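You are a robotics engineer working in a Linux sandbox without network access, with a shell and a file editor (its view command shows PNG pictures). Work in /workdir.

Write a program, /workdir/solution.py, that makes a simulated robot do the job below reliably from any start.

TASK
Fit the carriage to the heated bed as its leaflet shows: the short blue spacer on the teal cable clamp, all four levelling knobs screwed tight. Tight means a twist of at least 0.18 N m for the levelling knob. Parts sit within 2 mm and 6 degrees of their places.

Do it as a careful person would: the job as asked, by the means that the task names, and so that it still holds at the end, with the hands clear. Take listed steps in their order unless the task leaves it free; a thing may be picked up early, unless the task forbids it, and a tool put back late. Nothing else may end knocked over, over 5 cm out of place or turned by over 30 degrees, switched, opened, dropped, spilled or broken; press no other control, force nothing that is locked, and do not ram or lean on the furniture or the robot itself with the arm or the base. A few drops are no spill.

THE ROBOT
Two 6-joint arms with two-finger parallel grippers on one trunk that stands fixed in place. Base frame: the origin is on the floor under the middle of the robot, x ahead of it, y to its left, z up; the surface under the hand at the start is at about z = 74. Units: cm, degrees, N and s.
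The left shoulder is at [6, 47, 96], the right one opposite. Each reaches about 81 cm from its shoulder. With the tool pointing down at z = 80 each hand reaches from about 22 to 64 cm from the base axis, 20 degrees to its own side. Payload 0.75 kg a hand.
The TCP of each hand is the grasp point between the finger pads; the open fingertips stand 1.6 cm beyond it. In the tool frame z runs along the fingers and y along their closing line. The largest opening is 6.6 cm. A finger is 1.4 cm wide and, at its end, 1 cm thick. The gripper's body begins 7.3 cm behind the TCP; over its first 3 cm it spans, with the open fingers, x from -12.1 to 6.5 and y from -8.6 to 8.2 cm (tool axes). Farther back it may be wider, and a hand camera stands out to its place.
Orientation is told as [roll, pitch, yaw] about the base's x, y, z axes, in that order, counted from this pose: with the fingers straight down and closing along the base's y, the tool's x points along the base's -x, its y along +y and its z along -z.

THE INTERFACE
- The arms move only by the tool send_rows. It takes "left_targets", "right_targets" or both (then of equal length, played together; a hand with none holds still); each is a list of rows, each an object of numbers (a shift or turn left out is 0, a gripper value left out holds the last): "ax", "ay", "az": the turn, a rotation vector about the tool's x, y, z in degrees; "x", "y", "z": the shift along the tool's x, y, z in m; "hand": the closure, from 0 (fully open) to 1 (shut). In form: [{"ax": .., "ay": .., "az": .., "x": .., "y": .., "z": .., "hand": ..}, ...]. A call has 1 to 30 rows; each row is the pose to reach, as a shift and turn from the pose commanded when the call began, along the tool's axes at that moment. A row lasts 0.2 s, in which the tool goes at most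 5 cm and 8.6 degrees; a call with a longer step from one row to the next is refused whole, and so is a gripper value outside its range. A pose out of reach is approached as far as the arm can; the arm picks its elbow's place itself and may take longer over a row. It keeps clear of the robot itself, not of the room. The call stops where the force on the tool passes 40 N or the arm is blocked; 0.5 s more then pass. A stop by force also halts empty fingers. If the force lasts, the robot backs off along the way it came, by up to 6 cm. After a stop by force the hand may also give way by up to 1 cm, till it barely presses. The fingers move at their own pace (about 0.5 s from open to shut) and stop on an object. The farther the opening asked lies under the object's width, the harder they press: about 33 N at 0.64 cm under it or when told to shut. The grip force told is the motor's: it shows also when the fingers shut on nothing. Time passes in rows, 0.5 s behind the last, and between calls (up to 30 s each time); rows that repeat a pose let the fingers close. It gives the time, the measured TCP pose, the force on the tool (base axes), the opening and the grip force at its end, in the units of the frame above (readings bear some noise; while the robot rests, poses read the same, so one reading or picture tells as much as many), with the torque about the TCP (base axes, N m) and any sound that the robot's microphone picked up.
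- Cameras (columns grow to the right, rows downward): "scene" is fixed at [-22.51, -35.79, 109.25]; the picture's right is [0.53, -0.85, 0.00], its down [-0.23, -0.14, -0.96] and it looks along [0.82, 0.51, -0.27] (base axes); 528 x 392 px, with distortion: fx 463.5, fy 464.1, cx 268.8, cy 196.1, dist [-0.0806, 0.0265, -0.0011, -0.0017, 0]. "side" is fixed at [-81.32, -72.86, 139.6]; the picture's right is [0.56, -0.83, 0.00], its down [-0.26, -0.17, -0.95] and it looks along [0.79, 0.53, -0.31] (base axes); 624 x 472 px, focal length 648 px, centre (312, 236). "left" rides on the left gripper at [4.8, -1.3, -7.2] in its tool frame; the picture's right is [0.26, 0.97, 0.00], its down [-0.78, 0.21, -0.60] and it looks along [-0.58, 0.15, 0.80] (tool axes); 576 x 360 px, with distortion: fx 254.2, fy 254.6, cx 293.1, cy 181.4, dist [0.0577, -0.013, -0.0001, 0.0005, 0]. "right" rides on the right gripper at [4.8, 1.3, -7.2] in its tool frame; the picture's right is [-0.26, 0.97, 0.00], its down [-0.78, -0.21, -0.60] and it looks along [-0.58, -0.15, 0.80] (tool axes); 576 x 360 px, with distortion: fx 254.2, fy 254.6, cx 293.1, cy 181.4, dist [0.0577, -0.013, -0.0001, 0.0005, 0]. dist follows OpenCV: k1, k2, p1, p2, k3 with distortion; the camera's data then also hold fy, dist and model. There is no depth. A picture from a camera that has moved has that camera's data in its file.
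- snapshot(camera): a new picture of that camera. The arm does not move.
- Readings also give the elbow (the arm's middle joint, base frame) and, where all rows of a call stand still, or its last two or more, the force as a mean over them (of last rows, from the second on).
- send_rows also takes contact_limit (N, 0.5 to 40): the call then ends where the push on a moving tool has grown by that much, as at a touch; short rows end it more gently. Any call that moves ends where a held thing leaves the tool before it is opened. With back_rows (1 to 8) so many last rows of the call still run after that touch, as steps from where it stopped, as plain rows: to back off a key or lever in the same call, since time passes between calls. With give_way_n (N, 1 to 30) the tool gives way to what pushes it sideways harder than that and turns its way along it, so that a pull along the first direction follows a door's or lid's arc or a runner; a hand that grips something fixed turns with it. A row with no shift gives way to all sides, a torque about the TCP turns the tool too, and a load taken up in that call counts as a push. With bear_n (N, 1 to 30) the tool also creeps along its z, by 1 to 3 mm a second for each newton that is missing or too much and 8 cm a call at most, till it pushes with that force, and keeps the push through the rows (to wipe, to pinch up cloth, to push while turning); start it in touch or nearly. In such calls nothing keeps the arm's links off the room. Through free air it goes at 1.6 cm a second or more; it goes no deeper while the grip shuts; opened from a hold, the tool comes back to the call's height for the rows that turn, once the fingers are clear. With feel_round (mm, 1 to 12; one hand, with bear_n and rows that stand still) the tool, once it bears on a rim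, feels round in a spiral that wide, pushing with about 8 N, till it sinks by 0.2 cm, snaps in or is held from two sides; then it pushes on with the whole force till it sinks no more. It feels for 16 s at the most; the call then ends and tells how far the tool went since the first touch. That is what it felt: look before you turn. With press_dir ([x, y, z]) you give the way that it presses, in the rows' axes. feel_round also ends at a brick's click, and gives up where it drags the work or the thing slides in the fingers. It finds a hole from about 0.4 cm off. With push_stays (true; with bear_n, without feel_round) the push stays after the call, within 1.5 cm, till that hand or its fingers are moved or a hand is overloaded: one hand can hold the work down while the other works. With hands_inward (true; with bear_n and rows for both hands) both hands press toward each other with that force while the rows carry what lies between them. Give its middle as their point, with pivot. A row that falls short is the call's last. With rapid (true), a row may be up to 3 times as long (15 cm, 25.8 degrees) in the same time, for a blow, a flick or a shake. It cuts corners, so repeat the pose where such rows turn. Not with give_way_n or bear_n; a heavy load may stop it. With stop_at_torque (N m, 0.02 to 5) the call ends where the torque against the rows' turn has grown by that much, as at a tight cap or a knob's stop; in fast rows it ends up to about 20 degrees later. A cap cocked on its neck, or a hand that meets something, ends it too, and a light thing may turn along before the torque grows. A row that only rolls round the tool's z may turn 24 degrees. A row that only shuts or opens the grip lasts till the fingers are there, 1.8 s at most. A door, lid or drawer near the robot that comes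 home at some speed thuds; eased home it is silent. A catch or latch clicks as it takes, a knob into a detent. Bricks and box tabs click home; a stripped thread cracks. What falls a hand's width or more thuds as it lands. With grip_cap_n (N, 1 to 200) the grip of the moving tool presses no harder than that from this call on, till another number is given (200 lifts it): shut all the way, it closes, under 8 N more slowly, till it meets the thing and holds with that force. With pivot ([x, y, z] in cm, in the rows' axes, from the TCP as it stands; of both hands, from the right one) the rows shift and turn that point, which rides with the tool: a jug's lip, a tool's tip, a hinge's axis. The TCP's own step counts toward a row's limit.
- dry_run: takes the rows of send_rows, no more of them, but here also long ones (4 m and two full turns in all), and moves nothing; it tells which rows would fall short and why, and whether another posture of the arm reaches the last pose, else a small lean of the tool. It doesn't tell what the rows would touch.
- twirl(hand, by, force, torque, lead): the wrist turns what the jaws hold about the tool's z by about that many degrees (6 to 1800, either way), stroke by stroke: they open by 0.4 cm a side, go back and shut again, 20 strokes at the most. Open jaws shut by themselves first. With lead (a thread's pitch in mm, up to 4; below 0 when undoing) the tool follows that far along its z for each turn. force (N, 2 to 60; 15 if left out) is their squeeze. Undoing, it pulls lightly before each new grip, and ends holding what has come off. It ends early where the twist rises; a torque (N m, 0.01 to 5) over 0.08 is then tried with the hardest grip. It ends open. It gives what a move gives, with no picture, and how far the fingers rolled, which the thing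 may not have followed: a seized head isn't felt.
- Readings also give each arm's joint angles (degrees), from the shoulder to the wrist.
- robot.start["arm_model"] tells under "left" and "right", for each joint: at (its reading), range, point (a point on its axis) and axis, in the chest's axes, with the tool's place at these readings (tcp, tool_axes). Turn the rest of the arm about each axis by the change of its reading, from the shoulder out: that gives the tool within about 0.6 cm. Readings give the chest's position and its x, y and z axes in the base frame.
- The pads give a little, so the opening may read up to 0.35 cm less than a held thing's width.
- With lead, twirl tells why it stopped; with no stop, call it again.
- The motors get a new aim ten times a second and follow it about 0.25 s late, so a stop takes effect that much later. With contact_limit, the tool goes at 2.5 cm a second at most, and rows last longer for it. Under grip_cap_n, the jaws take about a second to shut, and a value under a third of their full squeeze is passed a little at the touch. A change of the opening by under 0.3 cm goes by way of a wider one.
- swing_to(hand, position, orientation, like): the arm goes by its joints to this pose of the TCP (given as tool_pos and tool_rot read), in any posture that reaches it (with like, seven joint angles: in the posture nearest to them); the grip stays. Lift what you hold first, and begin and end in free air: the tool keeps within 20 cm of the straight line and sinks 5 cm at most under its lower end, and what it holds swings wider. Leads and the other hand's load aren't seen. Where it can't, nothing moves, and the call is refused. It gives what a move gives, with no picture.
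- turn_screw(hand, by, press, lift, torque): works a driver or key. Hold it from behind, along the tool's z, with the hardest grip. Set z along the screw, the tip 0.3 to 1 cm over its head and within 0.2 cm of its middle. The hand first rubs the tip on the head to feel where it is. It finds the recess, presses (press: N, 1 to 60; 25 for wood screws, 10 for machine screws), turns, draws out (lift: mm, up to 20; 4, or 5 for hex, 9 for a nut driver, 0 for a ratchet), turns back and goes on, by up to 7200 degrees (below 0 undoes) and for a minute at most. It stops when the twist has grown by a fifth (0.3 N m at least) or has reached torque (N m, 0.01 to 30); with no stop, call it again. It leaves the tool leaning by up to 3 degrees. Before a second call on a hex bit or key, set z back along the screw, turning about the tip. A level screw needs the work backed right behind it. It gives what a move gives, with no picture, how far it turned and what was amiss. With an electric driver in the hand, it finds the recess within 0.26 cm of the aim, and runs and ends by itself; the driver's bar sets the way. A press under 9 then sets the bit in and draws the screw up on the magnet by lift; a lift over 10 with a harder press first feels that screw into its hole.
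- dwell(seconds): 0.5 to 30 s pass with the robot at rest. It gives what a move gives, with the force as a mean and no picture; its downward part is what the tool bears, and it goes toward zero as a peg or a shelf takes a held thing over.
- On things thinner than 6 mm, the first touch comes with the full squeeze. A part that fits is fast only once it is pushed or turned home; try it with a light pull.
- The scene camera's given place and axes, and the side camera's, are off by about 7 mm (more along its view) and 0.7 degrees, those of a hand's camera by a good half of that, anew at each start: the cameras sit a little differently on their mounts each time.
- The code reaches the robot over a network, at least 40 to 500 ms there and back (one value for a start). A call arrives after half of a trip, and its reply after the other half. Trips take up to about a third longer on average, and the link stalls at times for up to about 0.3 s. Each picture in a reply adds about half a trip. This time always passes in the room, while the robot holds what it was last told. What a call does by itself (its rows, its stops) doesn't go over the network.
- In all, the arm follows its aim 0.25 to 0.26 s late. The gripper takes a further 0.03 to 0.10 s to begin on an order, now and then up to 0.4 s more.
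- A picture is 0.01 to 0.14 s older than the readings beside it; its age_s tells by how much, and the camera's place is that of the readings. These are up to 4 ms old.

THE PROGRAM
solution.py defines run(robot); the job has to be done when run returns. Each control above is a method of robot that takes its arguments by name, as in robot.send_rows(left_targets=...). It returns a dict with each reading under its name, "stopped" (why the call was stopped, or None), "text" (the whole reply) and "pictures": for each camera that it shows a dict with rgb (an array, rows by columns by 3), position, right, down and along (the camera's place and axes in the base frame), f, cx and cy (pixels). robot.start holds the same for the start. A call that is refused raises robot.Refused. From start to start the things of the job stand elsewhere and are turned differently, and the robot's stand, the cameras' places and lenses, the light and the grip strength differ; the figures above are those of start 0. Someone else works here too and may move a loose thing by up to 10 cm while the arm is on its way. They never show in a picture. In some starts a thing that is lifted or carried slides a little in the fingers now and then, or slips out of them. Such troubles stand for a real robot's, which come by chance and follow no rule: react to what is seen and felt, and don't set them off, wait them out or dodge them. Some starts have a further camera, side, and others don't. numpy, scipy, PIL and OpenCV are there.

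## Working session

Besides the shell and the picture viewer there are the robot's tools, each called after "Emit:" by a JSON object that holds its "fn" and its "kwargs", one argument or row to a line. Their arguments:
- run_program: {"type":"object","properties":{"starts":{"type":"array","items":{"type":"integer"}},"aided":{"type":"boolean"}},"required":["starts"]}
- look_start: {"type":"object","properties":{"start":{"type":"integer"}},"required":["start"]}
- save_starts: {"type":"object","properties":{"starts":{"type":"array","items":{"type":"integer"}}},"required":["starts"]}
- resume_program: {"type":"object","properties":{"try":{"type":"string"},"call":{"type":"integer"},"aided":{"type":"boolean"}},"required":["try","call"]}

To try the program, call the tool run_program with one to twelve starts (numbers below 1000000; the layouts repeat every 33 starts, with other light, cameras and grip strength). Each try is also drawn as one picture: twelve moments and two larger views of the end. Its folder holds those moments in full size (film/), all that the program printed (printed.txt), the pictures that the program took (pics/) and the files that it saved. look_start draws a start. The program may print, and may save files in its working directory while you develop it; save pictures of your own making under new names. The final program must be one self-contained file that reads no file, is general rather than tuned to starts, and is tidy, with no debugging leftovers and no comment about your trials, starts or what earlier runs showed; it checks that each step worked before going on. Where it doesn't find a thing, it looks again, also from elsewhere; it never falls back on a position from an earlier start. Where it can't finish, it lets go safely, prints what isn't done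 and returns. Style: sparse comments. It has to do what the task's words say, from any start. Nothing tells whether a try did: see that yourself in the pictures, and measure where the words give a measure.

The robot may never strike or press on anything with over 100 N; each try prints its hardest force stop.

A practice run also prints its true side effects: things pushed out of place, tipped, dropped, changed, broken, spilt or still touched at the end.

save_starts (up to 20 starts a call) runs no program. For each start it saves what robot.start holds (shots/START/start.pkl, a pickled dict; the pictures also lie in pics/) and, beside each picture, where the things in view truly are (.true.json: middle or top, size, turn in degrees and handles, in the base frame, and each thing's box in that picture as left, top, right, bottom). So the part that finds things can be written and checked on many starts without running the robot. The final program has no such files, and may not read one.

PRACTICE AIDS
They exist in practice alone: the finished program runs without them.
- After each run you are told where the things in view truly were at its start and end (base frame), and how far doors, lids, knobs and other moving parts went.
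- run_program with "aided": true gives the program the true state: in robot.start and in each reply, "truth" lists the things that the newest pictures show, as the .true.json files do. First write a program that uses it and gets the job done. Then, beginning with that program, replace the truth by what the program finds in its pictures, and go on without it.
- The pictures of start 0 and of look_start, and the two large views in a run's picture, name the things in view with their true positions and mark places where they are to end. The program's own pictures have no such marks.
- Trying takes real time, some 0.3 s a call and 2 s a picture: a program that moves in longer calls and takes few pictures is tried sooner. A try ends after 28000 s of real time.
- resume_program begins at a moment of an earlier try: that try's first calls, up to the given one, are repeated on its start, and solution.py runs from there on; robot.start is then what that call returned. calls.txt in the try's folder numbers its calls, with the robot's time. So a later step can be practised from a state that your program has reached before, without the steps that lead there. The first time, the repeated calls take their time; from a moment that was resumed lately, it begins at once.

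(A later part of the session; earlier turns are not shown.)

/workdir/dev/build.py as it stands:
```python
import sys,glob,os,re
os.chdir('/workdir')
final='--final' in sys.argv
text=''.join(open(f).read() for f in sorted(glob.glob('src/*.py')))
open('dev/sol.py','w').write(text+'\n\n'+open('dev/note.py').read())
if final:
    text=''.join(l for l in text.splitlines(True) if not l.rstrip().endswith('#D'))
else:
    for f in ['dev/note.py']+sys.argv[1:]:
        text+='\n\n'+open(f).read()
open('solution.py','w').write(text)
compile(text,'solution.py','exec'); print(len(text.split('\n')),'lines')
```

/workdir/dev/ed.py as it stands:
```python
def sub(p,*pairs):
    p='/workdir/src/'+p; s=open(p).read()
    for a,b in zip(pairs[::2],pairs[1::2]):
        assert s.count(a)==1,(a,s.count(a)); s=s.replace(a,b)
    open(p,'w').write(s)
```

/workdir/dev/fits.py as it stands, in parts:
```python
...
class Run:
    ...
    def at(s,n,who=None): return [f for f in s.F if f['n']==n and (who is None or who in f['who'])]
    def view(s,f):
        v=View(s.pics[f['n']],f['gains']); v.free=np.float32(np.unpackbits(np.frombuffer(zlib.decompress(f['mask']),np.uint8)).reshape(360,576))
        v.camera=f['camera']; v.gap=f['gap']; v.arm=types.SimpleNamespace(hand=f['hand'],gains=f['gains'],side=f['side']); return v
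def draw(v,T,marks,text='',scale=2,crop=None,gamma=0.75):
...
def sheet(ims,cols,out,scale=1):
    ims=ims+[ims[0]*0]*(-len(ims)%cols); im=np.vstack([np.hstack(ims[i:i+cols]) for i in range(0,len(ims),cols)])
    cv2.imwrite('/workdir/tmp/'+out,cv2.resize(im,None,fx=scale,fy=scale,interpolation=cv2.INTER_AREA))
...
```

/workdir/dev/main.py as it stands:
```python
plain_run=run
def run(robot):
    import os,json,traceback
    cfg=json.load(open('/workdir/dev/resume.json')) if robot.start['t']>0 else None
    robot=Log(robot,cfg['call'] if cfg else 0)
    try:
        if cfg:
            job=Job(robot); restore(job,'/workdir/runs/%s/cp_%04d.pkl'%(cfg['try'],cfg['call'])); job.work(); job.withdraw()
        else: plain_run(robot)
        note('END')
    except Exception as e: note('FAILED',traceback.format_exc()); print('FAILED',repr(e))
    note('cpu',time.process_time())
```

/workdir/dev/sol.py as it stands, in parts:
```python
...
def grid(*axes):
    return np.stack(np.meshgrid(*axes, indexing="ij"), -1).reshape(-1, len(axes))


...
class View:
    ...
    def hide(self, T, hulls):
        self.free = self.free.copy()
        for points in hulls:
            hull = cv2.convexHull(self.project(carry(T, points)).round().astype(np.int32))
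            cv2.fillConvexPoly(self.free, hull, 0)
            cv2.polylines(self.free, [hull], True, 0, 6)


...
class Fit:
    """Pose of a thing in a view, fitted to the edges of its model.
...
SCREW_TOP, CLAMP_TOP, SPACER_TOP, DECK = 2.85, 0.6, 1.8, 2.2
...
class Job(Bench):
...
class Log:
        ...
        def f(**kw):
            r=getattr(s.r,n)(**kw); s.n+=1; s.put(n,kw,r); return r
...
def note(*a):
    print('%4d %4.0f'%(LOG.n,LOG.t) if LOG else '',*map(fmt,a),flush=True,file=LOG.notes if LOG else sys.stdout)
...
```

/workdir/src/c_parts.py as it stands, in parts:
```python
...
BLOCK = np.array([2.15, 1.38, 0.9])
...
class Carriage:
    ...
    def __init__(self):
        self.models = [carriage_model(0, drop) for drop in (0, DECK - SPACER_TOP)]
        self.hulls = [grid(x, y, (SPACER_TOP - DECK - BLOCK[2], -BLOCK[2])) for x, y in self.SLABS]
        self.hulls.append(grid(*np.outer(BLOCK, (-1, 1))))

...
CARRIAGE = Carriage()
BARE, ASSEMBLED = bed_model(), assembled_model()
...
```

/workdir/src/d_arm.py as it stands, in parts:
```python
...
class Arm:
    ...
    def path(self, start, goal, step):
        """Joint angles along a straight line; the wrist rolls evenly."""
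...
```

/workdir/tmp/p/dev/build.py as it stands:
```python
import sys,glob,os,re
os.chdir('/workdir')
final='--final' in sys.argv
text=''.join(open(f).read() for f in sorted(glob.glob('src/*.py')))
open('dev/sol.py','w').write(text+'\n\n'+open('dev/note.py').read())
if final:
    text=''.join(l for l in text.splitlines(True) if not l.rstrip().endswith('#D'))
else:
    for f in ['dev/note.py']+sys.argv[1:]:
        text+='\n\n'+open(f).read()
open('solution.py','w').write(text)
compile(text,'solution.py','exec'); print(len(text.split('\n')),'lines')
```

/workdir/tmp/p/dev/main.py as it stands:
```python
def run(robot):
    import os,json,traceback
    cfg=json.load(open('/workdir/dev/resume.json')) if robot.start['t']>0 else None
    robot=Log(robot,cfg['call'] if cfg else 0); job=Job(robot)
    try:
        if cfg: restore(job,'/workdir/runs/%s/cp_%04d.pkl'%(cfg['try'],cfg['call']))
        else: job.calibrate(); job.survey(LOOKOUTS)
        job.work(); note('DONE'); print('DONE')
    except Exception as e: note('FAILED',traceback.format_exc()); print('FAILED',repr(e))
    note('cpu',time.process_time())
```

View /workdir/tmp/fits.png

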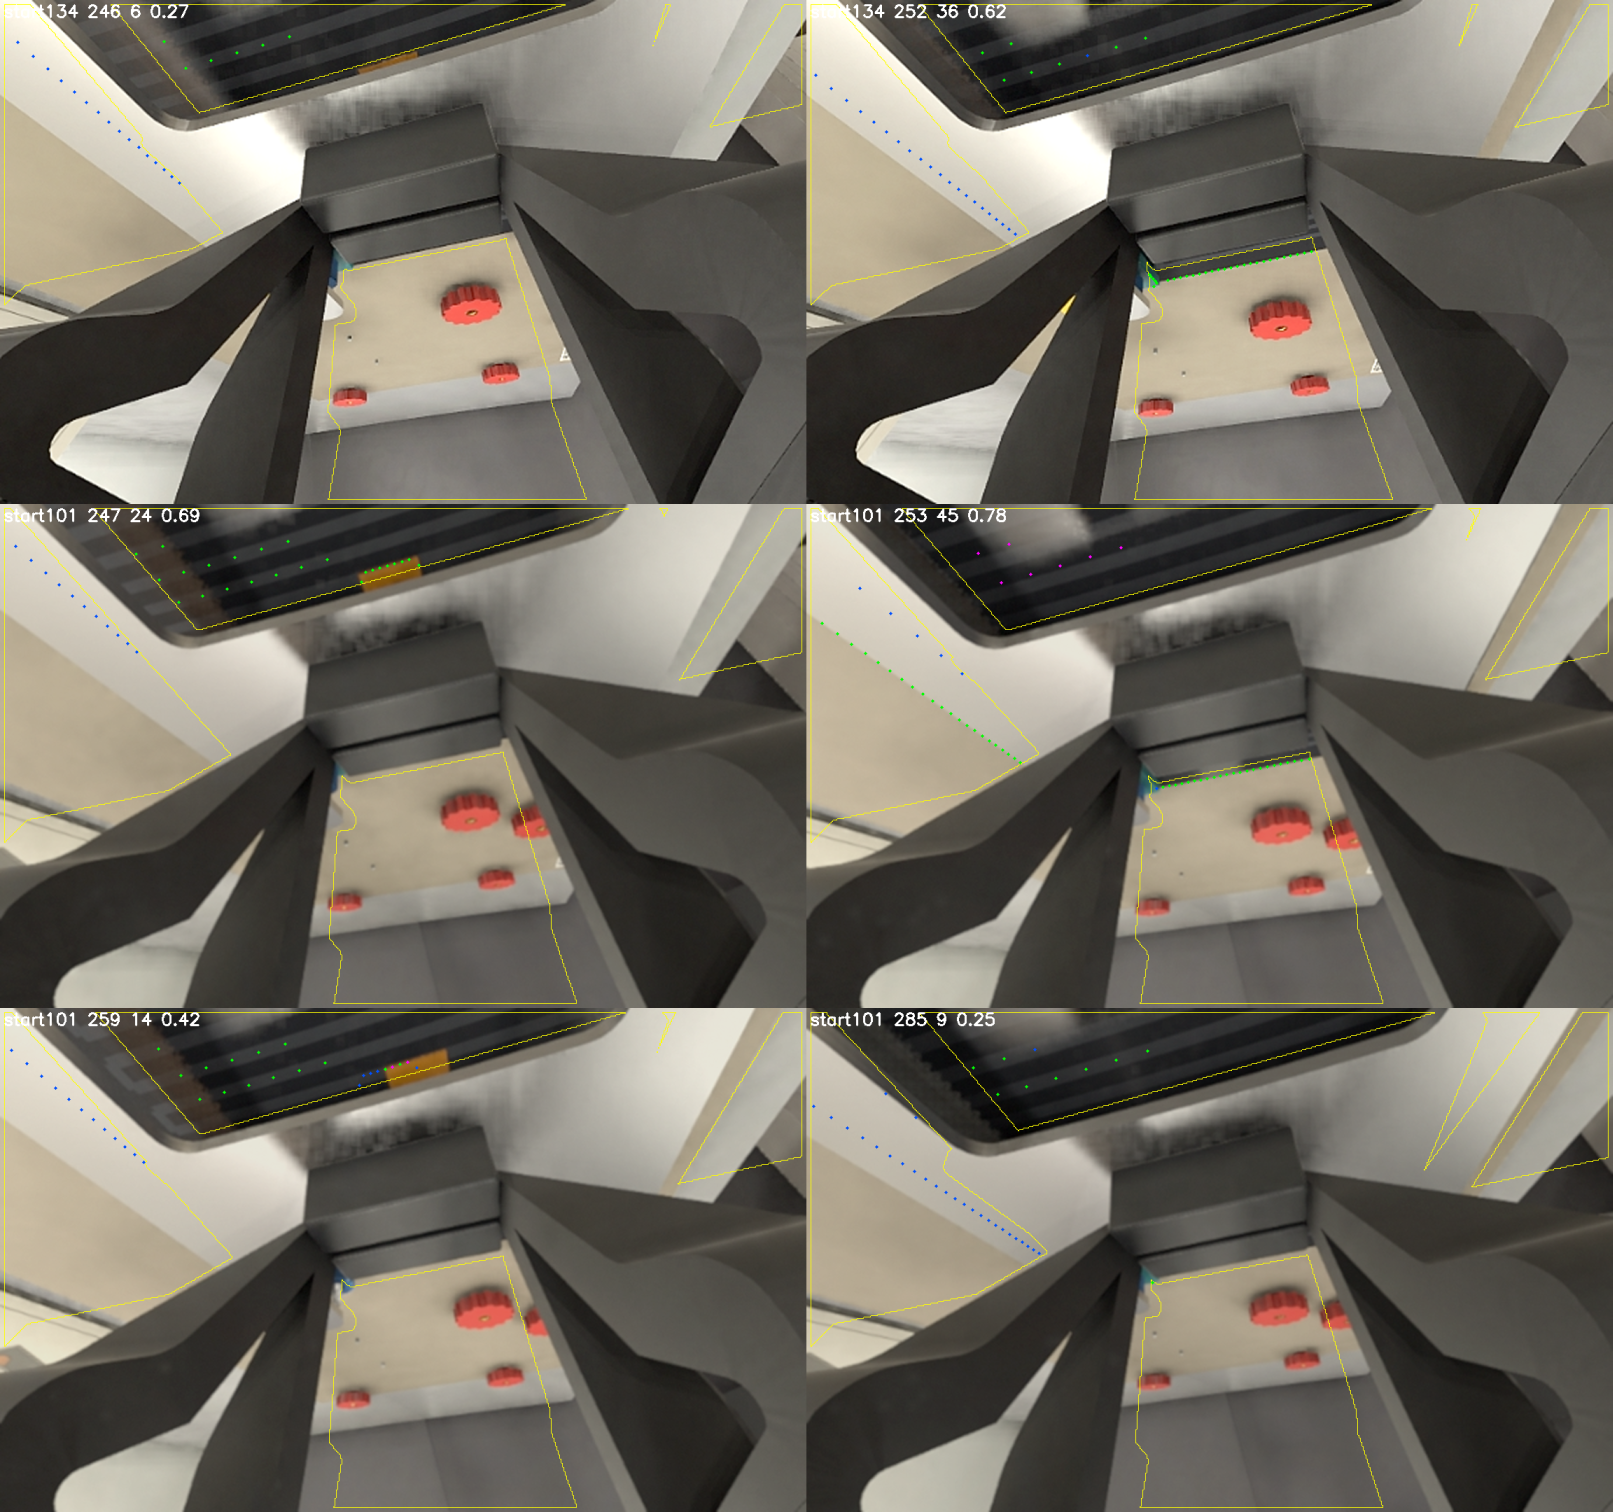

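```bash
cd /workdir; cat > tmp/e.py <<'E'
import sys; sys.path.insert(0,'/workdir/dev')
from ed import sub
sub('c_parts.py','''        self.hulls = [grid(x, y, (SPACER_TOP - DECK - BLOCK[2], -BLOCK[2])) for x, y in self.SLABS]''',
'''        faces = np.array([SPACER_TOP - DECK, 0]) - BLOCK[2]
        self.hulls = [grid(x, np.linspace(*y, 12), faces) for x, y in self.SLABS]''')
E
python3 tmp/e.py; python3 dev/build.py dev/main.py; cat > tmp/mask.py <<'E'
import sys; sys.path.insert(0,'/workdir/dev')
from fits import *
ims=[]
for a in sys.argv[1:]:
    name,ns=a.split(':'); R=Run(name)
    for n in map(int,ns.split(',')):
        h=max(R.at(n,'refit_held'),key=lambda f:f['share']); f=R.at(n,'refine')[0]
        v=R.view(h); v.hide(h['frame']@h['pose'],CARRIAGE.hulls)
        fit=Fit(v,f['frame'],BARE,f['guess'],f['doubt'],f['reaches'])
        ims.append(draw(v,fit.pose,fit.marks,'%d: %d/%d was %d %.2f'%(n,fit.hits,fit.count,f['hits'],f['share'])))
sheet(ims,2,'fits.png',.55)
E
python3 tmp/mask.py 028_start134:246 028_start101:247,253 028_start2:261 2>&1 | tail -5; ls runs/027_start0 runs/027_start1 | grep log
```

```text
2071 lines
```

View /workdir/tmp/fits.png

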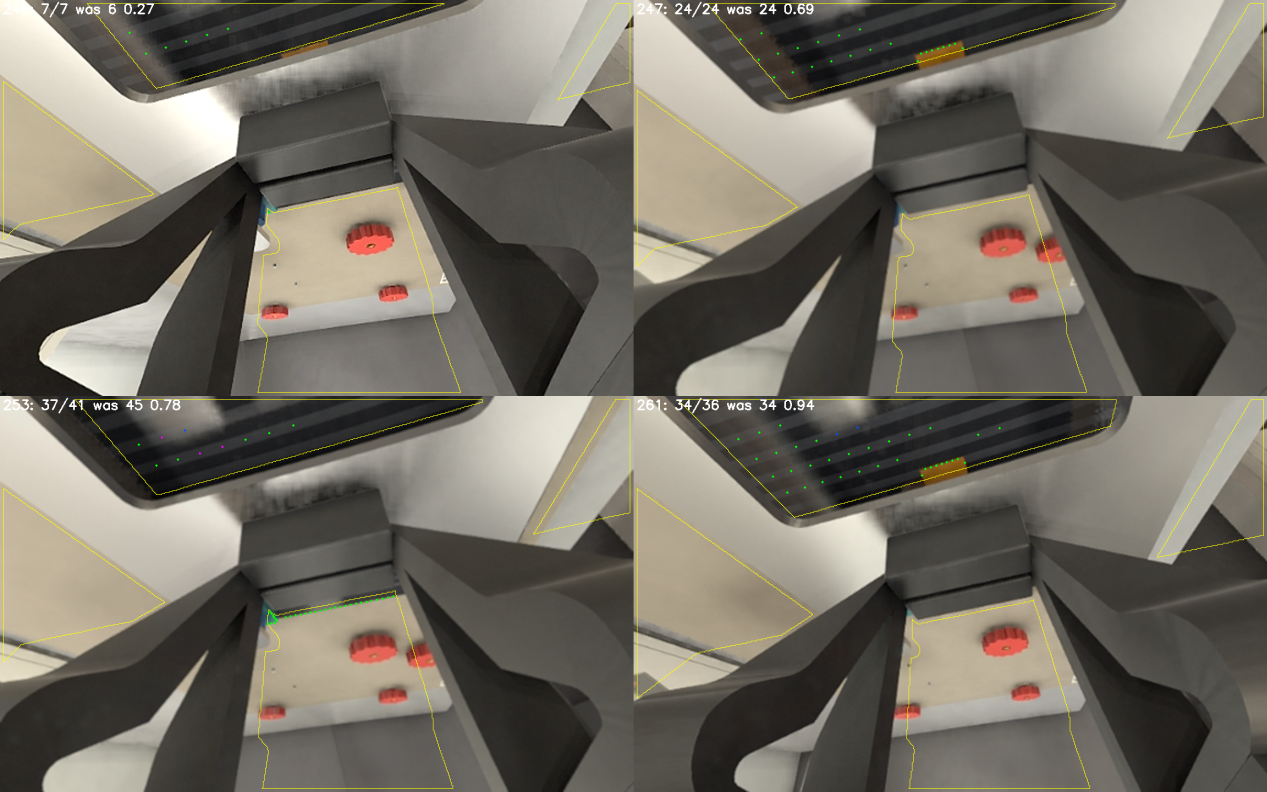

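```bash
cd /workdir; cat > dev/drops.py <<'E'
import random
_bring=Job.bring
_state=dict(n={},rng=random.Random(time.time()))
DROP_P={'tall spacer':0.35,'short spacer':0.4,'carriage':0.35,'levelling knob':0.35}
def bring(self,arm,place):
    name=self.held.kind.name; rng=_state['rng']
    if _state['n'].get(name,0)<1 and rng.random()<DROP_P[name]:
        _state['n'][name]=1
        send=arm.robot.send_rows; key=arm.side+'_targets'
        def once(**kw):
            del arm.robot.send_rows
            rows=kw[key]; k=rng.randrange(len(rows)); opened=max(0,1-(arm.gap+1.0)/6.6)
            part=rows[:k]+[dict(rows[min(k+i,len(rows)-1)],hand=opened) for i in range(3)]
            send(**{key:part}); r=send(**{key:[dict(hand=1.0)]*3})
            note('DROP',name,k,len(rows),r[arm.side+'_tool_pos'])
            return dict(r,stopped='injected drop')
        arm.robot.send_rows=once
    return _bring(self,arm,place)
Job.bring=bring
E
cat dev/build.py; cat dev/sum.py
```

```text
import sys,glob,os,re
os.chdir('/workdir')
final='--final' in sys.argv
text=''.join(open(f).read() for f in sorted(glob.glob('src/*.py')))
open('dev/sol.py','w').write(text+'\n\n'+open('dev/note.py').read())
if final:
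    text=''.join(l for l in text.splitlines(True) if not l.rstrip().endswith('#D'))
else:
    for f in ['dev/note.py']+sys.argv[1:]:
        text+='\n\n'+open(f).read()
open('solution.py','w').write(text)
compile(text,'solution.py','exec'); print(len(text.split('\n')),'lines')
import sys,glob,re
for pat in sys.argv[1:]:
  for d in sorted(glob.glob('/workdir/runs/%s*'%pat),key=lambda d:int(d.split('start')[-1]) if d.split('start')[-1].isdigit() else 0):
    try: L=open(d+'/notes.txt').read().split('\n')
    except FileNotFoundError: continue
    out=[]; turned=None; firms=[]; stops=0; seeks=0
    for l in L:
        w=l.split()
        if len(w)<3: continue
        if w[2]=='stroke': turned=float(w[3])
        if w[2]=='firm': firms.append(float(w[3]))
        if w[2]=='STOPPED' and 'torque' in l: stops+=1
        if w[2]=='STOPPED' and 'first touch' in l: seeks+=1
        if w[2]=='STOPPED' and 'torque' not in l and 'first touch' not in l: out.append('\n     %s STOP %s'%(w[0],l[l.rfind("['"):][:90]))
        if w[2]=='confirm' and 'knob' in l and turned:
            m=re.search(r'knob \[([^\]]*)\]',l); z=re.search(r'TRUE \[([^\]]*)\]',l)
            out.append('K(%d s%d f%d %.2f z%s %s)'%(turned,stops,len(firms),max(firms or [0]),m.group(1).split()[2],z.group(1).split()[2] if z else '')); turned=None; firms=[]; stops=0
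        if w[2] in('TROUBLE','FAILED'): out.append('\n     %s %s\n    '%(w[0],' '.join(w[3:])[:110]))
        if w[2]=='cpu': out.append('t%s seeks%d'%(w[1],seeks))
    print(d.split('/')[-1],re.sub(r'\n +\n','\n',' '.join(out)))
```

```bash
cd /workdir; python3 dev/build.py dev/drops.py dev/main.py
```

```text
2092 lines
```

Emit:
{"fn": "run_program", "kwargs": {
  "starts": [7,8,11,12,14,20,21,25],
  "aided": true
}}

```text
start 7: the program ran to its end; ended at 1613 s after 783 calls; force stops 0; side effects: none; picture: runs/029_start7/film.png
truly, at the start (base frame, cm): tall spacer middle [48.2, 29.0, 75.7], turned -141.0 degrees; tall spacer middle [39.5, 34.3, 75.7], turned -125.0 degrees; tall spacer middle [58.1, 8.5, 75.7], turned -60.0 degrees; short spacer middle [54.2, 10.0, 75.4], turned 114.0 degrees; bed carriage middle [39.2, -21.1, 76.9], turned -101.0 degrees; levelling knob middle [31.7, 31.2, 75.5], turned 163.0 degrees; levelling knob middle [37.8, 23.9, 75.5], turned -111.0 degrees; levelling knob middle [59.8, 17.6, 75.5], turned 100.0 degrees; levelling knob middle [55.1, 28.3, 75.5], turned -177.0 degrees; heated bed middle [41.9, 0.5, 76.5], turned -90.0 degrees; heated bed kit board middle [44.0, 0.5, 74.9], turned -90.0 degrees; heated bed leaflet middle [73.7, -0.2, 87.3], turned -89.0 degrees
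truly, at the end (base frame, cm): tall spacer middle [36.8, 7.3, 76.2], turned 53.0 degrees; tall spacer middle [48.7, -7.1, 76.2], turned 161.0 degrees; tall spacer middle [36.8, -7.0, 76.2], turned -129.0 degrees; short spacer middle [48.8, 7.3, 76.5], turned 133.0 degrees; bed carriage middle [42.8, 0.0, 78.2], turned 90.0 degrees; levelling knob middle [48.8, 7.3, 78.2], turned -63.0 degrees; levelling knob middle [36.8, 7.3, 78.2], turned 127.0 degrees; levelling knob middle [48.8, -7.1, 78.2], turned 63.0 degrees; levelling knob middle [36.8, -7.1, 78.2], turned -87.0 degrees; heated bed middle [43.2, 0.1, 76.5], turned -90.0 degrees; heated bed kit board middle [44.2, 0.5, 74.9], turned -90.0 degrees
The carriage is fitted and all four knobs are tight.

start 8: the program ran to its end; ended at 1691 s after 702 calls; force stops 0; side effects: none; picture: runs/029_start8/film.png
truly, at the start (base frame, cm): tall spacer middle [53.5, 14.8, 75.7], turned 131.0 degrees; tall spacer middle [26.1, 19.5, 74.9], turned 45.0 degrees; tall spacer middle [56.8, 31.2, 75.7], turned 39.0 degrees; short spacer middle [46.1, 20.9, 75.4], turned 13.0 degrees; bed carriage middle [38.6, -26.1, 76.7], turned -158.0 degrees; levelling knob middle [34.8, 20.2, 75.5], turned -151.0 degrees; levelling knob middle [50.3, 30.9, 75.5], turned -73.0 degrees; levelling knob middle [70.1, 23.7, 74.8], turned -10.0 degrees; levelling knob middle [41.9, 13.4, 75.5], turned -178.0 degrees; heated bed middle [41.9, 0.5, 76.5], turned -90.0 degrees; heated bed kit board middle [44.0, 0.5, 74.9], turned -90.0 degrees
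truly, at the end (base frame, cm): tall spacer middle [36.7, -7.0, 76.2], turned 147.0 degrees; tall spacer middle [36.7, 7.5, 76.2], turned -135.0 degrees; tall spacer middle [48.7, -6.8, 76.2], turned -35.0 degrees; short spacer middle [48.6, 7.5, 76.5], turned -67.0 degrees; bed carriage middle [42.8, 0.3, 78.2], turned 90.0 degrees; levelling knob middle [48.6, 7.6, 78.2], turned -51.0 degrees; levelling knob middle [36.7, -6.9, 78.2], turned 60.0 degrees; levelling knob middle [48.7, -6.8, 78.2], turned 105.0 degrees; levelling knob middle [36.6, 7.5, 78.2], turned -42.0 degrees; heated bed middle [43.1, 0.3, 76.5], turned -90.0 degrees; heated bed kit board middle [44.2, 0.5, 74.9], turned -90.0 degrees
The carriage is fitted and all four knobs are tight.

start 11: the program ran to its end; ended at 1680 s after 793 calls; force stops 0; side effects: none; picture: runs/029_start11/film.png
truly, at the start (base frame, cm): tall spacer middle [62.5, -9.9, 75.7], turned -24.0 degrees; tall spacer middle [39.7, 32.2, 75.7], turned -64.0 degrees; tall spacer middle [31.3, -2.8, 74.9], turned -107.0 degrees; short spacer middle [46.2, 19.2, 75.4], turned -84.0 degrees; bed carriage middle [57.5, -25.9, 76.7], turned 18.0 degrees; levelling knob middle [41.8, 27.0, 75.5], turned -81.0 degrees; levelling knob middle [53.3, 14.9, 75.5], turned 164.0 degrees; levelling knob middle [54.0, 30.0, 75.5], turned 77.0 degrees; levelling knob middle [60.9, 24.0, 75.5], turned 94.0 degrees; heated bed middle [46.9, 0.5, 76.5], turned -90.0 degrees; heated bed kit board middle [49.0, 0.5, 74.9], turned -90.0 degrees
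truly, at the end (base frame, cm): tall spacer middle [53.0, -6.3, 76.2], turned -51.0 degrees; tall spacer middle [41.0, -6.8, 76.2], turned 148.0 degrees; tall spacer middle [40.5, 7.6, 76.2], turned 122.0 degrees; short spacer middle [52.4, 8.1, 76.5], turned -178.0 degrees; bed carriage middle [46.7, 0.6, 78.2], turned 92.0 degrees; levelling knob middle [40.4, 7.6, 78.2], turned 66.0 degrees; levelling knob middle [41.0, -6.8, 78.2], turned 177.0 degrees; levelling knob middle [53.0, -6.3, 78.2], turned 106.0 degrees; levelling knob middle [52.4, 8.1, 78.2], turned -34.0 degrees; heated bed middle [47.1, 0.7, 76.5], turned -88.0 degrees
The carriage is fitted and all four knobs are tight.

start 12: the program ran to its end; ended at 1351 s after 674 calls; force stops 0; side effects: none; picture: runs/029_start12/film.png
truly, at the start (base frame, cm): tall spacer middle [61.8, 8.4, 74.9], turned -14.0 degrees; tall spacer middle [48.6, 32.6, 75.7], turned 146.0 degrees; tall spacer middle [39.4, 19.0, 75.7], turned 159.0 degrees; short spacer middle [54.4, 33.5, 75.4], turned -38.0 degrees; bed carriage middle [39.6, -23.1, 76.9], turned 29.0 degrees; levelling knob middle [27.2, 8.4, 75.2], turned -90.0 degrees; levelling knob middle [28.5, -1.9, 75.5], turned 29.0 degrees; levelling knob middle [32.3, 30.4, 75.5], turned -26.0 degrees; levelling knob middle [56.1, 25.0, 75.5], turned 109.0 degrees; heated bed middle [41.9, 0.5, 76.5], turned -90.0 degrees; heated bed kit board middle [44.0, 0.5, 74.9], turned -90.0 degrees
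truly, at the end (base frame, cm): tall spacer middle [47.9, -7.2, 76.2], turned -38.0 degrees; tall spacer middle [35.9, -6.7, 76.2], turned 0.0 degrees; tall spacer middle [36.4, 7.6, 76.2], turned -10.0 degrees; short spacer middle [48.4, 7.2, 76.5], turned 177.0 degrees; bed carriage middle [39.7, -20.0, 76.9], turned 10.0 degrees; levelling knob middle [37.2, 0.5, 76.0], turned 103.0 degrees; levelling knob middle [35.9, -6.7, 78.2], turned -108.0 degrees; levelling knob middle [36.5, 7.7, 78.2], turned 172.0 degrees; levelling knob middle [48.5, 7.2, 78.2], turned -75.0 degrees; heated bed middle [42.6, 0.2, 76.5], turned -92.0 degrees; heated bed kit board middle [44.1, 0.4, 74.9], turned -90.0 degrees
Stopped: there is no way to take hold of a levelling knob.
Not done: levelling knob.

start 14: the program ran to its end; ended at 1387 s after 679 calls; force stops 0; side effects: none; picture: runs/029_start14/film.png
truly, at the start (base frame, cm): tall spacer middle [47.7, 35.5, 75.7], turned -57.0 degrees; tall spacer middle [36.6, 17.0, 75.7], turned -56.0 degrees; tall spacer middle [53.6, 37.0, 75.7], turned 172.0 degrees; short spacer middle [52.1, 17.4, 75.4], turned 12.0 degrees; bed carriage middle [46.8, -15.1, 76.9], turned 89.0 degrees; levelling knob middle [58.6, 24.0, 75.5], turned 12.0 degrees; levelling knob middle [38.1, 33.0, 75.5], turned 113.0 degrees; levelling knob middle [63.8, 34.9, 75.5], turned 91.0 degrees; levelling knob middle [32.3, 26.3, 75.3], turned -54.0 degrees; heated bed middle [46.9, 5.5, 76.5], turned -90.0 degrees; heated bed kit board middle [49.0, 5.5, 74.9], turned -90.0 degrees
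truly, at the end (base frame, cm): tall spacer middle [43.6, -5.6, 76.2], turned -121.0 degrees; tall spacer middle [31.9, 9.1, 76.2], turned 127.0 degrees; tall spacer middle [31.6, -5.3, 76.2], turned 29.0 degrees; short spacer middle [43.9, 8.8, 76.5], turned 116.0 degrees; bed carriage middle [37.8, 1.8, 78.2], turned 89.0 degrees; levelling knob middle [31.6, -5.3, 78.2], turned 135.0 degrees; levelling knob middle [44.0, 8.8, 78.2], turned -147.0 degrees; levelling knob middle [40.4, -3.8, 76.0], turned 23.0 degrees; levelling knob middle [32.0, 9.1, 78.2], turned -16.0 degrees; heated bed middle [38.2, 1.7, 76.5], turned -91.0 degrees; heated bed kit board middle [49.1, 5.3, 74.9], turned -90.0 degrees
Stopped: there is no way to take hold of a levelling knob.
Not done: levelling knob.

start 20: the program ran to its end; ended at 1546 s after 732 calls; force stops 0; side effects: none; picture: runs/029_start20/film.png
truly, at the start (base frame, cm): tall spacer middle [62.0, 14.8, 74.9], turned -59.0 degrees; tall spacer middle [50.5, 19.9, 75.7], turned -54.0 degrees; tall spacer middle [45.5, 26.2, 75.7], turned 30.0 degrees; short spacer middle [51.5, 28.3, 75.4], turned -18.0 degrees; bed carriage middle [38.2, -22.3, 76.9], turned -132.0 degrees; levelling knob middle [56.0, 1.9, 75.5], turned 172.0 degrees; levelling knob middle [30.4, 29.4, 75.5], turned 109.0 degrees; levelling knob middle [60.8, 8.6, 75.2], turned 107.0 degrees; levelling knob middle [60.6, 24.9, 75.3], turned -74.0 degrees; heated bed middle [41.9, 0.5, 76.5], turned -90.0 degrees; heated bed kit board middle [44.0, 0.5, 74.9], turned -90.0 degrees
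truly, at the end (base frame, cm): tall spacer middle [47.9, -6.4, 76.2], turned -60.0 degrees; tall spacer middle [35.7, 7.9, 76.2], turned 141.0 degrees; tall spacer middle [35.9, -6.6, 76.2], turned -111.0 degrees; short spacer middle [47.7, 8.0, 76.5], turned -96.0 degrees; bed carriage middle [41.8, 0.8, 78.2], turned 91.0 degrees; levelling knob middle [35.9, -6.5, 78.2], turned -131.0 degrees; levelling knob middle [35.7, 7.9, 78.2], turned -118.0 degrees; levelling knob middle [47.9, -6.4, 78.2], turned -122.0 degrees; levelling knob middle [47.7, 8.0, 78.2], turned 41.0 degrees; heated bed middle [42.2, 0.8, 76.5], turned -89.0 degrees; heated bed kit board middle [44.1, 0.5, 74.9], turned -90.0 degrees
The carriage is fitted and all four knobs are tight.

start 21: the program ran to its end; ended at 1851 s after 821 calls; force stops 0; side effects: none; picture: runs/029_start21/film.png
truly, at the start (base frame, cm): tall spacer middle [56.7, -5.2, 75.7], turned -166.0 degrees; tall spacer middle [53.2, 18.4, 75.7], turned 38.0 degrees; tall spacer middle [25.8, 8.7, 74.8], turned -83.0 degrees; short spacer middle [33.5, 13.5, 75.4], turned -71.0 degrees; bed carriage middle [50.1, -20.0, 76.9], turned 161.0 degrees; levelling knob middle [47.7, 13.8, 75.5], turned -55.0 degrees; levelling knob middle [54.6, 29.8, 75.5], turned 136.0 degrees; levelling knob middle [44.9, 23.4, 75.5], turned 59.0 degrees; levelling knob middle [30.6, 22.9, 75.5], turned 90.0 degrees; heated bed middle [41.9, 0.5, 76.5], turned -90.0 degrees; heated bed kit board middle [44.0, 0.5, 74.9], turned -90.0 degrees; heated bed leaflet middle [76.8, 10.3, 87.3], turned -88.0 degrees
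truly, at the end (base frame, cm): tall spacer middle [48.1, -6.9, 76.2], turned 168.0 degrees; tall spacer middle [36.0, -7.1, 76.2], turned 50.0 degrees; tall spacer middle [35.8, 7.3, 76.2], turned 45.0 degrees; short spacer middle [47.8, 7.5, 76.5], turned -132.0 degrees; bed carriage middle [41.9, 0.2, 78.2], turned 91.0 degrees; levelling knob middle [35.8, 7.3, 78.2], turned 78.0 degrees; levelling knob middle [36.0, -7.1, 78.2], turned -133.0 degrees; levelling knob middle [38.6, 4.5, 76.6], turned 10.0 degrees; levelling knob middle [47.8, 7.5, 78.2], turned -159.0 degrees; heated bed middle [42.3, 0.2, 76.5], turned -89.0 degrees; heated bed kit board middle [44.1, 0.4, 74.9], turned -90.0 degrees
Stopped: the levelling knob is no longer there.
Not done: levelling knob.

start 25: the program ran to its end; ended at 1723 s after 776 calls; force stops 0; side effects: none; picture: runs/029_start25/film.png
truly, at the start (base frame, cm): tall spacer middle [38.2, 14.5, 75.7], turned -139.0 degrees; tall spacer middle [57.3, 12.6, 75.7], turned -72.0 degrees; tall spacer middle [44.7, 26.8, 75.7], turned -25.0 degrees; short spacer middle [43.7, 33.7, 75.4], turned 70.0 degrees; bed carriage middle [38.5, -22.2, 76.9], turned -113.0 degrees; levelling knob middle [27.3, 17.8, 75.2], turned 129.0 degrees; levelling knob middle [35.3, 23.6, 75.5], turned 59.0 degrees; levelling knob middle [53.6, 32.8, 75.5], turned -57.0 degrees; levelling knob middle [56.5, 1.5, 75.5], turned -26.0 degrees; heated bed middle [41.9, 0.5, 76.5], turned -90.0 degrees; heated bed kit board middle [44.0, 0.5, 74.9], turned -90.0 degrees
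truly, at the end (base frame, cm): tall spacer middle [36.8, 7.4, 76.2], turned 121.0 degrees; tall spacer middle [36.9, -7.1, 76.2], turned -111.0 degrees; tall spacer middle [49.0, -6.9, 76.2], turned 31.0 degrees; short spacer middle [48.8, 7.4, 76.5], turned 104.0 degrees; bed carriage middle [42.9, 0.1, 78.2], turned 91.0 degrees; levelling knob middle [36.8, 7.3, 78.2], turned 33.0 degrees; levelling knob middle [48.8, 7.5, 78.2], turned 177.0 degrees; levelling knob middle [37.0, -7.1, 78.2], turned 42.0 degrees; levelling knob middle [49.0, -6.9, 78.2], turned 58.0 degrees; heated bed middle [43.3, 0.2, 76.5], turned -89.0 degrees; heated bed kit board middle [44.2, 0.5, 74.9], turned -90.0 degrees
The carriage is fitted and all four knobs are tight.
```

```bash
cd /workdir; sed -i "s/if w\[2\] in('TROUBLE','FAILED')/if w[2] in('TROUBLE','FAILED','DROP')/" dev/sum.py; python3 dev/sum.py 029 | grep -v " STOP "
```

```text
029_start7 
     144 short spacer 1 7 [50.74, 9.08, 81.88]
     144 the left arm was stopped: injected drop
     208 carriage 0 20 [38.88, -19.85, 84.73]
     208 the right arm was stopped: injected drop
     265 levelling knob 15 20 [36.5, 14.71, 82.67]
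     265 the left arm was stopped: injected drop
     K(2226 s1 f12 0.49 z-0.06 78.2) K(2223 s1 f10 0.44 z0.08 78.2) K(2208 s1 f10 0.43 z0.14 78.2) K(2219 s1 f8 0.50 z0.21 78.2) t1613 seeks0
029_start8 
     64 tall spacer 7 17 [31.84, 12.76, 83.06]
     64 the left arm was stopped: injected drop
     140 the tall spacer is no longer there
     K(2228 s1 f10 0.49 z-0.02 78.2) K(2213 s1 f5 0.44 z0.21 78.2) 
     445 levelling knob 15 16 [36.92, -0.07, 81.37]
     445 the left arm was stopped: injected drop
     K(2210 s1 f7 0.46 z0.05 78.2) K(2211 s1 f6 0.52 z0.1 78.2) t1691 seeks2
029_start11 
     64 tall spacer 4 15 [35.75, 2.79, 82.13]
     64 the left arm was stopped: injected drop
     K(2218 s1 f7 0.47 z0.07 78.2) 
     369 levelling knob 10 13 [36.48, 0.59, 81.6]
     369 the left arm was stopped: injected drop
     K(2209 s1 f6 0.51 z0.17 78.2) K(2227 s1 f12 0.50 z0.13 78.2) K(2233 s1 f11 0.52 z-0.01 78.2) t1680 seeks1
029_start12 
     112 tall spacer 6 12 [50.3, -2.64, 81.59]
     112 the left arm was stopped: injected drop
     165 short spacer 9 15 [48.83, 11.9, 82.55]
     165 the left arm was stopped: injected drop
     218 carriage 4 20 [40.37, -15.85, 82.82]
     218 the right arm was stopped: injected drop
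     K(2159 s1 f3 0.83 z0.02 78.2) 
     391 there is no way to take hold of a levelling knob
     K(2170 s1 f4 0.92 z0.07 78.2) K(2150 s1 f2 0.64 z0.15 78.2) 
     602 there is no way to take hold of a levelling knob
     612 there is no way to take hold of a levelling knob
     622 there is no way to take hold of a levelling knob
     632 there is no way to take hold of a levelling knob
     642 there is no way to take hold of a levelling knob
     652 there is no way to take hold of a levelling knob
     662 there is no way to take hold of a levelling knob
     672 there is no way to take hold of a levelling knob
     t1351 seeks1
029_start14 
     82 the tall spacer is no longer there
     120 the tall spacer is no longer there
     162 short spacer 6 16 [52.47, 15.18, 82.57]
     162 the left arm was stopped: injected drop
     K(2211 s1 f6 0.50 z0.14 78.2) K(2208 s1 f6 0.45 z0.11 78.2) K(2211 s1 f6 0.50 z0.18 78.2) 
     599 levelling knob 16 20 [41.75, -4.04, 82.68]
     599 the right arm was stopped: injected drop
     618 there is no way to take hold of a levelling knob
     628 there is no way to take hold of a levelling knob
     638 there is no way to take hold of a levelling knob
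     648 there is no way to take hold of a levelling knob
     658 there is no way to take hold of a levelling knob
     668 there is no way to take hold of a levelling knob
     678 there is no way to take hold of a levelling knob
     t1387 seeks0
029_start20 
     115 tall spacer 4 14 [55.0, 4.87, 82.41]
     115 the left arm was stopped: injected drop
     197 carriage 16 20 [40.97, -3.51, 84.84]
     197 the right arm was stopped: injected drop
     K(2215 s1 f7 0.45 z0.15 78.2) K(2210 s1 f7 0.45 z0.19 78.2) K(2212 s1 f7 0.46 z0.03 78.2) K(2209 s1 f5 0.46 z0.08 78.2) t1546 seeks1
029_start21 
     86 tall spacer 4 5 [35.66, 8.24, 81.39]
     86 the left arm was stopped: injected drop
     180 the tall spacer is no longer there
     K(2241 s1 f10 0.53 z-0.04 78.2) K(2208 s1 f6 0.50 z0.07 78.2) 
     492 levelling knob 10 12 [36.57, 0.22, 81.42]
     492 the left arm was stopped: injected drop
     528 the levelling knob is no longer there
     538 the levelling knob is no longer there
     548 the levelling knob is no longer there
     558 the levelling knob is no longer there
     K(2206 s1 f9 0.48 z0.23 78.2) 
     693 the levelling knob is no longer there
     711 the levelling knob is no longer there
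     729 the levelling knob is no longer there
     747 the levelling knob is no longer there
     765 the levelling knob is no longer there
     783 the levelling knob is no longer there
     801 the levelling knob is no longer there
     819 the levelling knob is no longer there
     t1851 seeks0
029_start25 
     63 tall spacer 11 20 [36.76, 11.21, 82.96]
     63 the left arm was stopped: injected drop
     164 short spacer 11 14 [47.34, 8.21, 81.92]
     164 the left arm was stopped: injected drop
     K(2225 s1 f7 0.48 z0.02 78.2) 
     382 levelling knob 2 20 [37.17, 20.9, 83.12]
     382 the left arm was stopped: injected drop
     K(2211 s1 f6 0.44 z0.11 78.2) K(2217 s1 f8 0.48 z0.08 78.2) K(2209 s1 f6 0.46 z0.14 78.2) t1723 seeks2
```

```bash
cd /workdir; awk '$1>=212 && $1<=262' runs/029_start12/notes.txt | cut -c1-220 | head -24; echo; awk '$1>=599 && $1<=620' runs/029_start14/notes.txt | cut -c1-220 | grep -v wider | head -14;  echo; awk '$1>=492 && $1<=540' runs/029_start21/notes.txt | cut -c1-220 | grep -v wider | head -24; cat src/c_models.py
```

```text
 212  379 hover carriage [-0.04 -0.    0.01] 174 0.93 lean -10.00 right
 213  383 at [ 0.04 -0.06  0.09] F[0.9, 1.5, 3.5] T[-0.12, 0.21, 0.01] gap6.20 
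 216  386 picked <[0.35 0.   0.98] z[ 0.18  0.   -0.98] y90> <[0.34 0.01 0.95] z[ 0.18  0.   -0.98] y90> 111 0.91 F[-2.3, -1.4, -6.7] T[0.16, -0.19, -0.11] gap4.34 
 216  386 destination 2.82 <[0.  0.  3.1] z[0. 0. 1.] y0> 0
 218  390 DROP carriage 4 20 [40.37, -15.85, 82.82]
 218  390 STOPPED F[-3.6, -3.1, 1.9] T[-0.14, 0.09, 0.06] gap0.00 
 218  390 TROUBLE the right arm was stopped: injected drop
 219  390 reset [ 0.03 -0.22 -0.06 -0.06  0.07  0.01] F[0.3, 0.9, 2.7] T[-0.03, 0.05, -0.02] gap0.00 
 223  394    wider 90 17 143 -> 82 28 148 [ 0.38  0.17 -0.2  -0.02  0.13  0.52]
 223  394 confirm True carriage [-0.04  0.03  0.02] 0.36 39 0.52 TRUE [39.7, -19.9, 76.9] y10 t0 TRUE [41.9, 0.5, 76.5] y-90 t0
 225  399 CHECKPOINT levelling knob
 230  411    wider 141 24 380 -> 144 22 381 [ 0.11 -0.12 -0.01  0.11 -0.02  0.09]
 230  411 inspect levelling knob <[28.66 -2.23 75.68] z[-0.01 -0.01  1.  ] y8> [0.96 0.96 0.96 0.96 0.96] TRUE [28.5, -1.9, 75.5] y29 t0
 230  411 plan levelling knob 2.19 right <[-0.    0.    1.22] z[ 0.  0. -1.] y135>
 234  421 hover levelling knob [-0.04  0.09 -0.02] 100 0.96 lean -0.00 right
 235  425 at [-0.02 -0.14  0.02] F[0.2, 1.2, 2.6] T[-0.19, 0.13, 0.0] gap5.59 
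 238  428    wider 15 0 51 -> 22 1 62 [-0.5  -0.06  0.1   0.18 -0.06 -0.16]
 238  428 picked <[0.02 0.   1.2 ] z[-0.  0. -1.] y180> <[-0.03 -0.03  1.11] z[ 0.01  0.   -1.  ] y180> 73 0.94 F[-1.3, -0.1, -6.2] T[0.19, -0.16, -0.01] gap3.71 
 238  428 destination 2.20 <[-6.  -7.2  3.6] z[0. 0. 1.] y180> 2
 242  440    wider 104 9 201 -> 97 14 201 [ 0.04  0.01  0.01 -0.24  0.02  0.53]
 242  440 sight first 104 9 201
 244  442    wider 104 4 195 -> 99 6 196 [-0.04 -0.03 -0.02 -0.24 -0.07 -0.24]
 250  456    wider 106 3 198 -> 110 3 200 [-0.04  0.13  0.01 -0.17 -0.05  0.04]
 250  456 sight first 106 3 198

 599 1239 DROP levelling knob 16 20 [41.75, -4.04, 82.68]
 599 1239 STOPPED F[-2.8, -3.8, 1.4] T[-0.07, 0.13, -0.04] gap0.01 
 599 1239 TROUBLE the right arm was stopped: injected drop
 600 1240 reset [ 0.01 -0.38 -0.1  -0.    0.12  0.03] F[-0.1, -0.3, 2.2] T[-0.01, -0.01, -0.01] gap0.01 
 604 1244 confirm True levelling knob [-0.08 -0.04 -0.01] 0.23 2 0.02 TRUE [40.4, -3.8, 76.0] y23 t0 TRUE [38.2, 1.7, 76.5] y-91 t0
 606 1247 confirm True levelling knob [-0.13 -0.19 -0.11] 0.22 0 0.00 TRUE [40.4, -3.8, 76.0] y23 t0 TRUE [38.2, 1.7, 76.5] y-91 t0
 608 1251 confirm True levelling knob [-0.59  0.05  0.25] 1.76 16 0.15 TRUE [40.4, -3.8, 76.0] y23 t0 TRUE [38.2, 1.7, 76.5] y-91 t0
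 611 1258 confirm True levelling knob [0. 0. 0.] 0.00 0 0.00 TRUE [40.4, -3.8, 76.0] y23 t0 TRUE [38.2, 1.7, 76.5] y-91 t0
 613 1262 CHECKPOINT levelling knob
 618 1271 inspect levelling knob <[40.91 -4.29 76.24] z[ 0. -0.  1.] y1> [0.97 0.99 0.97 0.97 0.97] TRUE [40.4, -3.8, 76.0] y23 t0
 618 1271 plan levelling knob inf None None
 618 1271 TROUBLE there is no way to take hold of a levelling knob

 492 1148 DROP levelling knob 10 12 [36.57, 0.22, 81.42]
 492 1148 STOPPED F[-4.7, 6.2, 1.8] T[0.2, 0.1, 0.05] gap0.02 
 492 1148 TROUBLE the left arm was stopped: injected drop
 493 1148 reset [ 0.   -0.46 -0.03 -0.03 -0.01  0.11] F[0.0, -0.1, 2.4] T[-0.07, 0.06, 0.02] gap0.02 
 499 1161 CHECKPOINT levelling knob
 504 1174 inspect levelling knob <[54.9  29.11 75.56] z[-0.    0.01  1.  ] y12> [0.97 0.96 0.97 0.97 0.96] TRUE [54.7, 29.7, 75.5] y136 t0
 504 1174 plan levelling knob 14.35 left <[-0.    0.    1.22] z[ 0.  0. -1.] y60>
 507 1182 hover levelling knob [-0.   -0.   -0.06] 104 1.00 lean -0.00 left
 508 1187 at [-0.01  0.    0.05] F[3.4, -0.9, 3.2] T[0.13, 0.14, -0.05] gap5.60 
 511 1190 picked <[0.01 0.   1.17] z[ 0.  0. -1.] y180> <[0.01 0.01 1.14] z[ 0.01  0.   -1.  ] y180> 71 0.95 F[-1.0, 0.2, -4.9] T[-0.01, -0.22, 0.01] gap3.68 
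 511 1190 destination 14.28 <[-4.9   0.    2.95] z[0. 0. 1.] y170> None
 516 1203    offset [-0.01  0.03  0.75] 0.03  held [0.02 0.01 1.14] -0.41 72 0.95 bed 94 0.63 F [0.4 1.9 8.9] TRUE [36.6, 0.0, 79.0] y67 t0 TRUE [42.0, 0.0, 76.5] y-89 t0
 528 1236 TROUBLE the levelling knob is no longer there
 533 1244 CHECKPOINT levelling knob
 538 1256 TROUBLE the levelling knob is no longer there
# ---------------------------------------------------------------- the fingers

TIP, TIP_X = 1.6, 0.39


def darker(inside, outside):
    return ramp(outside.sum(-1) - inside.sum(-1), 15, 60)


def unlike(inside, outside):
    return ramp(norm(outside - inside), 8, 25)


def finger_edges(gap):
    edges = []
    for side in (-1, 1):
        front, back = (np.array([TIP_X + x, side * gap / 2, TIP]) for x in (0.53, -0.53))
        edges += [segment(front, back, (0, -side, 0.3), unlike, 0.17),
                  segment(front, front + (0.59, side * 1.34, -3), (1, 0, 1), unlike, 0.25),
                  segment(back, back + (-0.8, side * 0.15, -3), (-1, -side, 0), unlike, 0.25)]
    return joined(edges)


def finger_hulls(gap):
    point = [(x, 0, TIP) for x in (-0.14, 0.92)] + [(x, y, -3.9) for x in (-1.7, 2.0) for y in (0, 2.5)]
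    root = [(x, y, z) for x, z in ((2.45, -3.4), (-2.2, -3.4), (2.9, -6.0), (-2.2, -7.0)) for y in (0.0, 2.6)]
    return [(np.array(part) + (0, gap / 2, 0)) * (1, side, 1) for part in (point, root) for side in (-1, 1)]


def nominal_mount(sign):
    axes = [[0.256 * sign, 0.9665, 0], [-0.776, 0.2055 * sign, -0.5965], [-0.5765, 0.153 * sign, 0.8025]]
    return pose((4.8, -1.3 * sign, -7.2), np.transpose(axes))


# ---------------------------------------------------------------- the heated bed

PLATE_HALF = 9.01
SCREWS = np.array([[6, 7.2, 0], [6, -7.2, 0], [-6, -7.2, 0], [-6, 7.2, 0]])
SCREW_TOP, CLAMP_TOP, SPACER_TOP, DECK = 2.85, 0.6, 1.8, 2.2
TRACE_PITCH = 0.7231


def plate_test(inside, outside):
    (ri, gi, bi), (ro, go, bo) = shares(inside), shares(outside)
    plain = ramp(np.abs(ri - gi), 0.14, 0.1) * ramp(np.abs(ro - go), 0.1, 0.06)
    board = ramp(ro - bo, 0.04, 0.06) * ramp(outside.sum(-1) / (inside.sum(-1) + 30), 1.15, 1.4)
    return plain * np.maximum(ramp((ro - bo) - (ri - bi), 0.015, 0.045), board)


def patch_test(inside, outside):
    (ri, _, bi), (ro, _, bo) = shares(inside), shares(outside)
    return ramp((ri - bi) - (ro - bo), 0.04, 0.1) * ramp(ro - bo, 0.15, 0.08)


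def clamp_test(inside, outside):
    (ri, gi, _), (ro, go, _) = shares(inside), shares(outside)
    return ramp(gi - ri, 0.04, 0.09) * np.maximum(ramp(go - ro, 0.1, 0.05), darker(outside, inside))


def plug_test(inside, outside):
    (ri, gi, bi), (ro, go, bo) = shares(inside), shares(outside)
    yellow = ramp(gi - bi, 0.12, 0.2) * ramp(ri - gi, 0.16, 0.1) * ramp(ri - gi, -0.05, -0.02)
    return yellow * np.maximum(ramp(np.minimum(ro, go) - bo, 0.18, 0.12), darker(outside, inside))


class Traces(Edges):
    """The heater's bright tracks, measured by the phase of their pattern."""

    def measure(self, view, T, reach):
        phase = np.linspace(-2 * np.pi, 2 * np.pi, 24, endpoint=False) + np.pi / 12
        step = self.out[:, None] * (phase * TRACE_PITCH / (2 * np.pi))[:, None]
        line = view.project(carry(T, self.points[:, None] + step))
        seen = view.sees(line).all(1) & (norm(line[:, 0] - line[:, -1]) > 13)
        points, out = self.points[seen], self.out[seen]
        strip = points[:, None] + step[seen]
        grey = sum(sample(view.rgb, view.project(carry(T, strip + s * self.along[seen][:, None]))).mean(-1)
                   for s in (-0.2, -0.1, 0, 0.1, 0.2)) / 5
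        basis = np.c_[np.cos(phase), np.sin(phase), phase ** 0, phase, phase ** 2]
        terms = grey @ np.linalg.pinv(basis).T
        size, rest = np.hypot(terms[:, 0], terms[:, 1]), (grey - terms @ basis.T).std(1)
        shift = np.arctan2(terms[:, 1], terms[:, 0]) * TRACE_PITCH / (2 * np.pi)
        found = view.project(carry(T, points + out * shift[:, None]))
        normal = self.only(seen).drawn(view, T)[1]
        return points, found, normal, (size > 1.5) & (size > 1.8 * rest) & (size < 30)


def unhidden(edges, eye, covers):
    """Drops points whose line of sight passes through (height, test) covers."""
    keep = np.ones(len(edges.points), bool)
    for height, covered in covers:
        rise = (height - edges.points[:, 2:]) / np.maximum(eye[2] - edges.points[:, 2:], 0.1)
        keep &= ~(covered((edges.points + rise * (eye - edges.points))[:, :2]) & (rise[:, 0] > 0.01))
    return type(edges)(edges.points[keep], edges.along[keep], edges.out[keep], edges.test)


def box_cover(x0, x1, y0, y1):
    return lambda p: (p[:, 0] > x0) & (p[:, 0] < x1) & (p[:, 1] > y0) & (p[:, 1] < y1)


def disc_cover(centre, radius):
    return lambda p: norm(p - centre[:2]) < radius


def bed_model(covers=()):
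    plate = rectangle(-PLATE_HALF, PLATE_HALF, -PLATE_HALF, PLATE_HALF, 0, plate_test, 0.35)
    blocks = [rectangle(-0.9, 0.9, -1.2, 1.2, 0.02, patch_test, 0.25),
              rectangle(4.8, 9.8, 6.01, 8.39, CLAMP_TOP, clamp_test, 0.25),
              rectangle(8.2, 9.75, 6.3, 8.1, 1.42, plug_test, 0.25)]
    blocks[1] = blocks[1].only(blocks[1].points[:, 0] < 8)
    grid = np.array([[x, -7.62 + k * TRACE_PITCH, 0] for k in range(1, 21) for x in np.arange(-6.4, 7.3, 0.8)])
    grid = grid[(np.abs(grid[:, 0]) > 1.3) | (np.abs(grid[:, 1]) > 2.1)]
    traces = Traces(grid, (1, 0, 0), (0, 1, 0), None)
    clamp = [(z, box_cover(4.5, 10.1, 5.7, 8.7)) for z in (0.2, CLAMP_TOP)]
    covers = list(covers) + [(1.4, box_cover(8, 10, 6.1, 8.3))]

    def model(eye, reach):
        sharp = ((eye - plate.points) * plate.out).sum(1) < (0.25 if reach < 5 else 5) * eye[2]
        low = [outline(plate.only(sharp), eye, 0.1)] + [traces] * (reach < 3)
        return [unhidden(e, eye, covers + clamp) for e in low] + [unhidden(e, eye, covers) for e in blocks]

    return model


def bed_guesses(view, around, yaw, within):
    """Likely poses of the bed: a grey square with a teal clamp in one corner."""
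    red, green, blue = shares(view.smooth)
    layers = np.dstack([ramp(red - blue, 0.075, 0.045) * 2 - 1, ramp(green - red, 0.04, 0.09)])
    x, y, _ = PATTERN_CELLS.T
    size = np.maximum(np.abs(x), np.abs(y))
    square = np.where(size < 9, np.where(size > 7.5, 1, 0.1), -1.0 * (size < 10.5))
    clamp = 12.0 * ((np.abs(x - 6.8) < 2.5) & (np.abs(y - 7.2) < 1.5))
    return matches(view, layers, (square, clamp), around, yaw + np.arange(-88, 92, 4), within)
```

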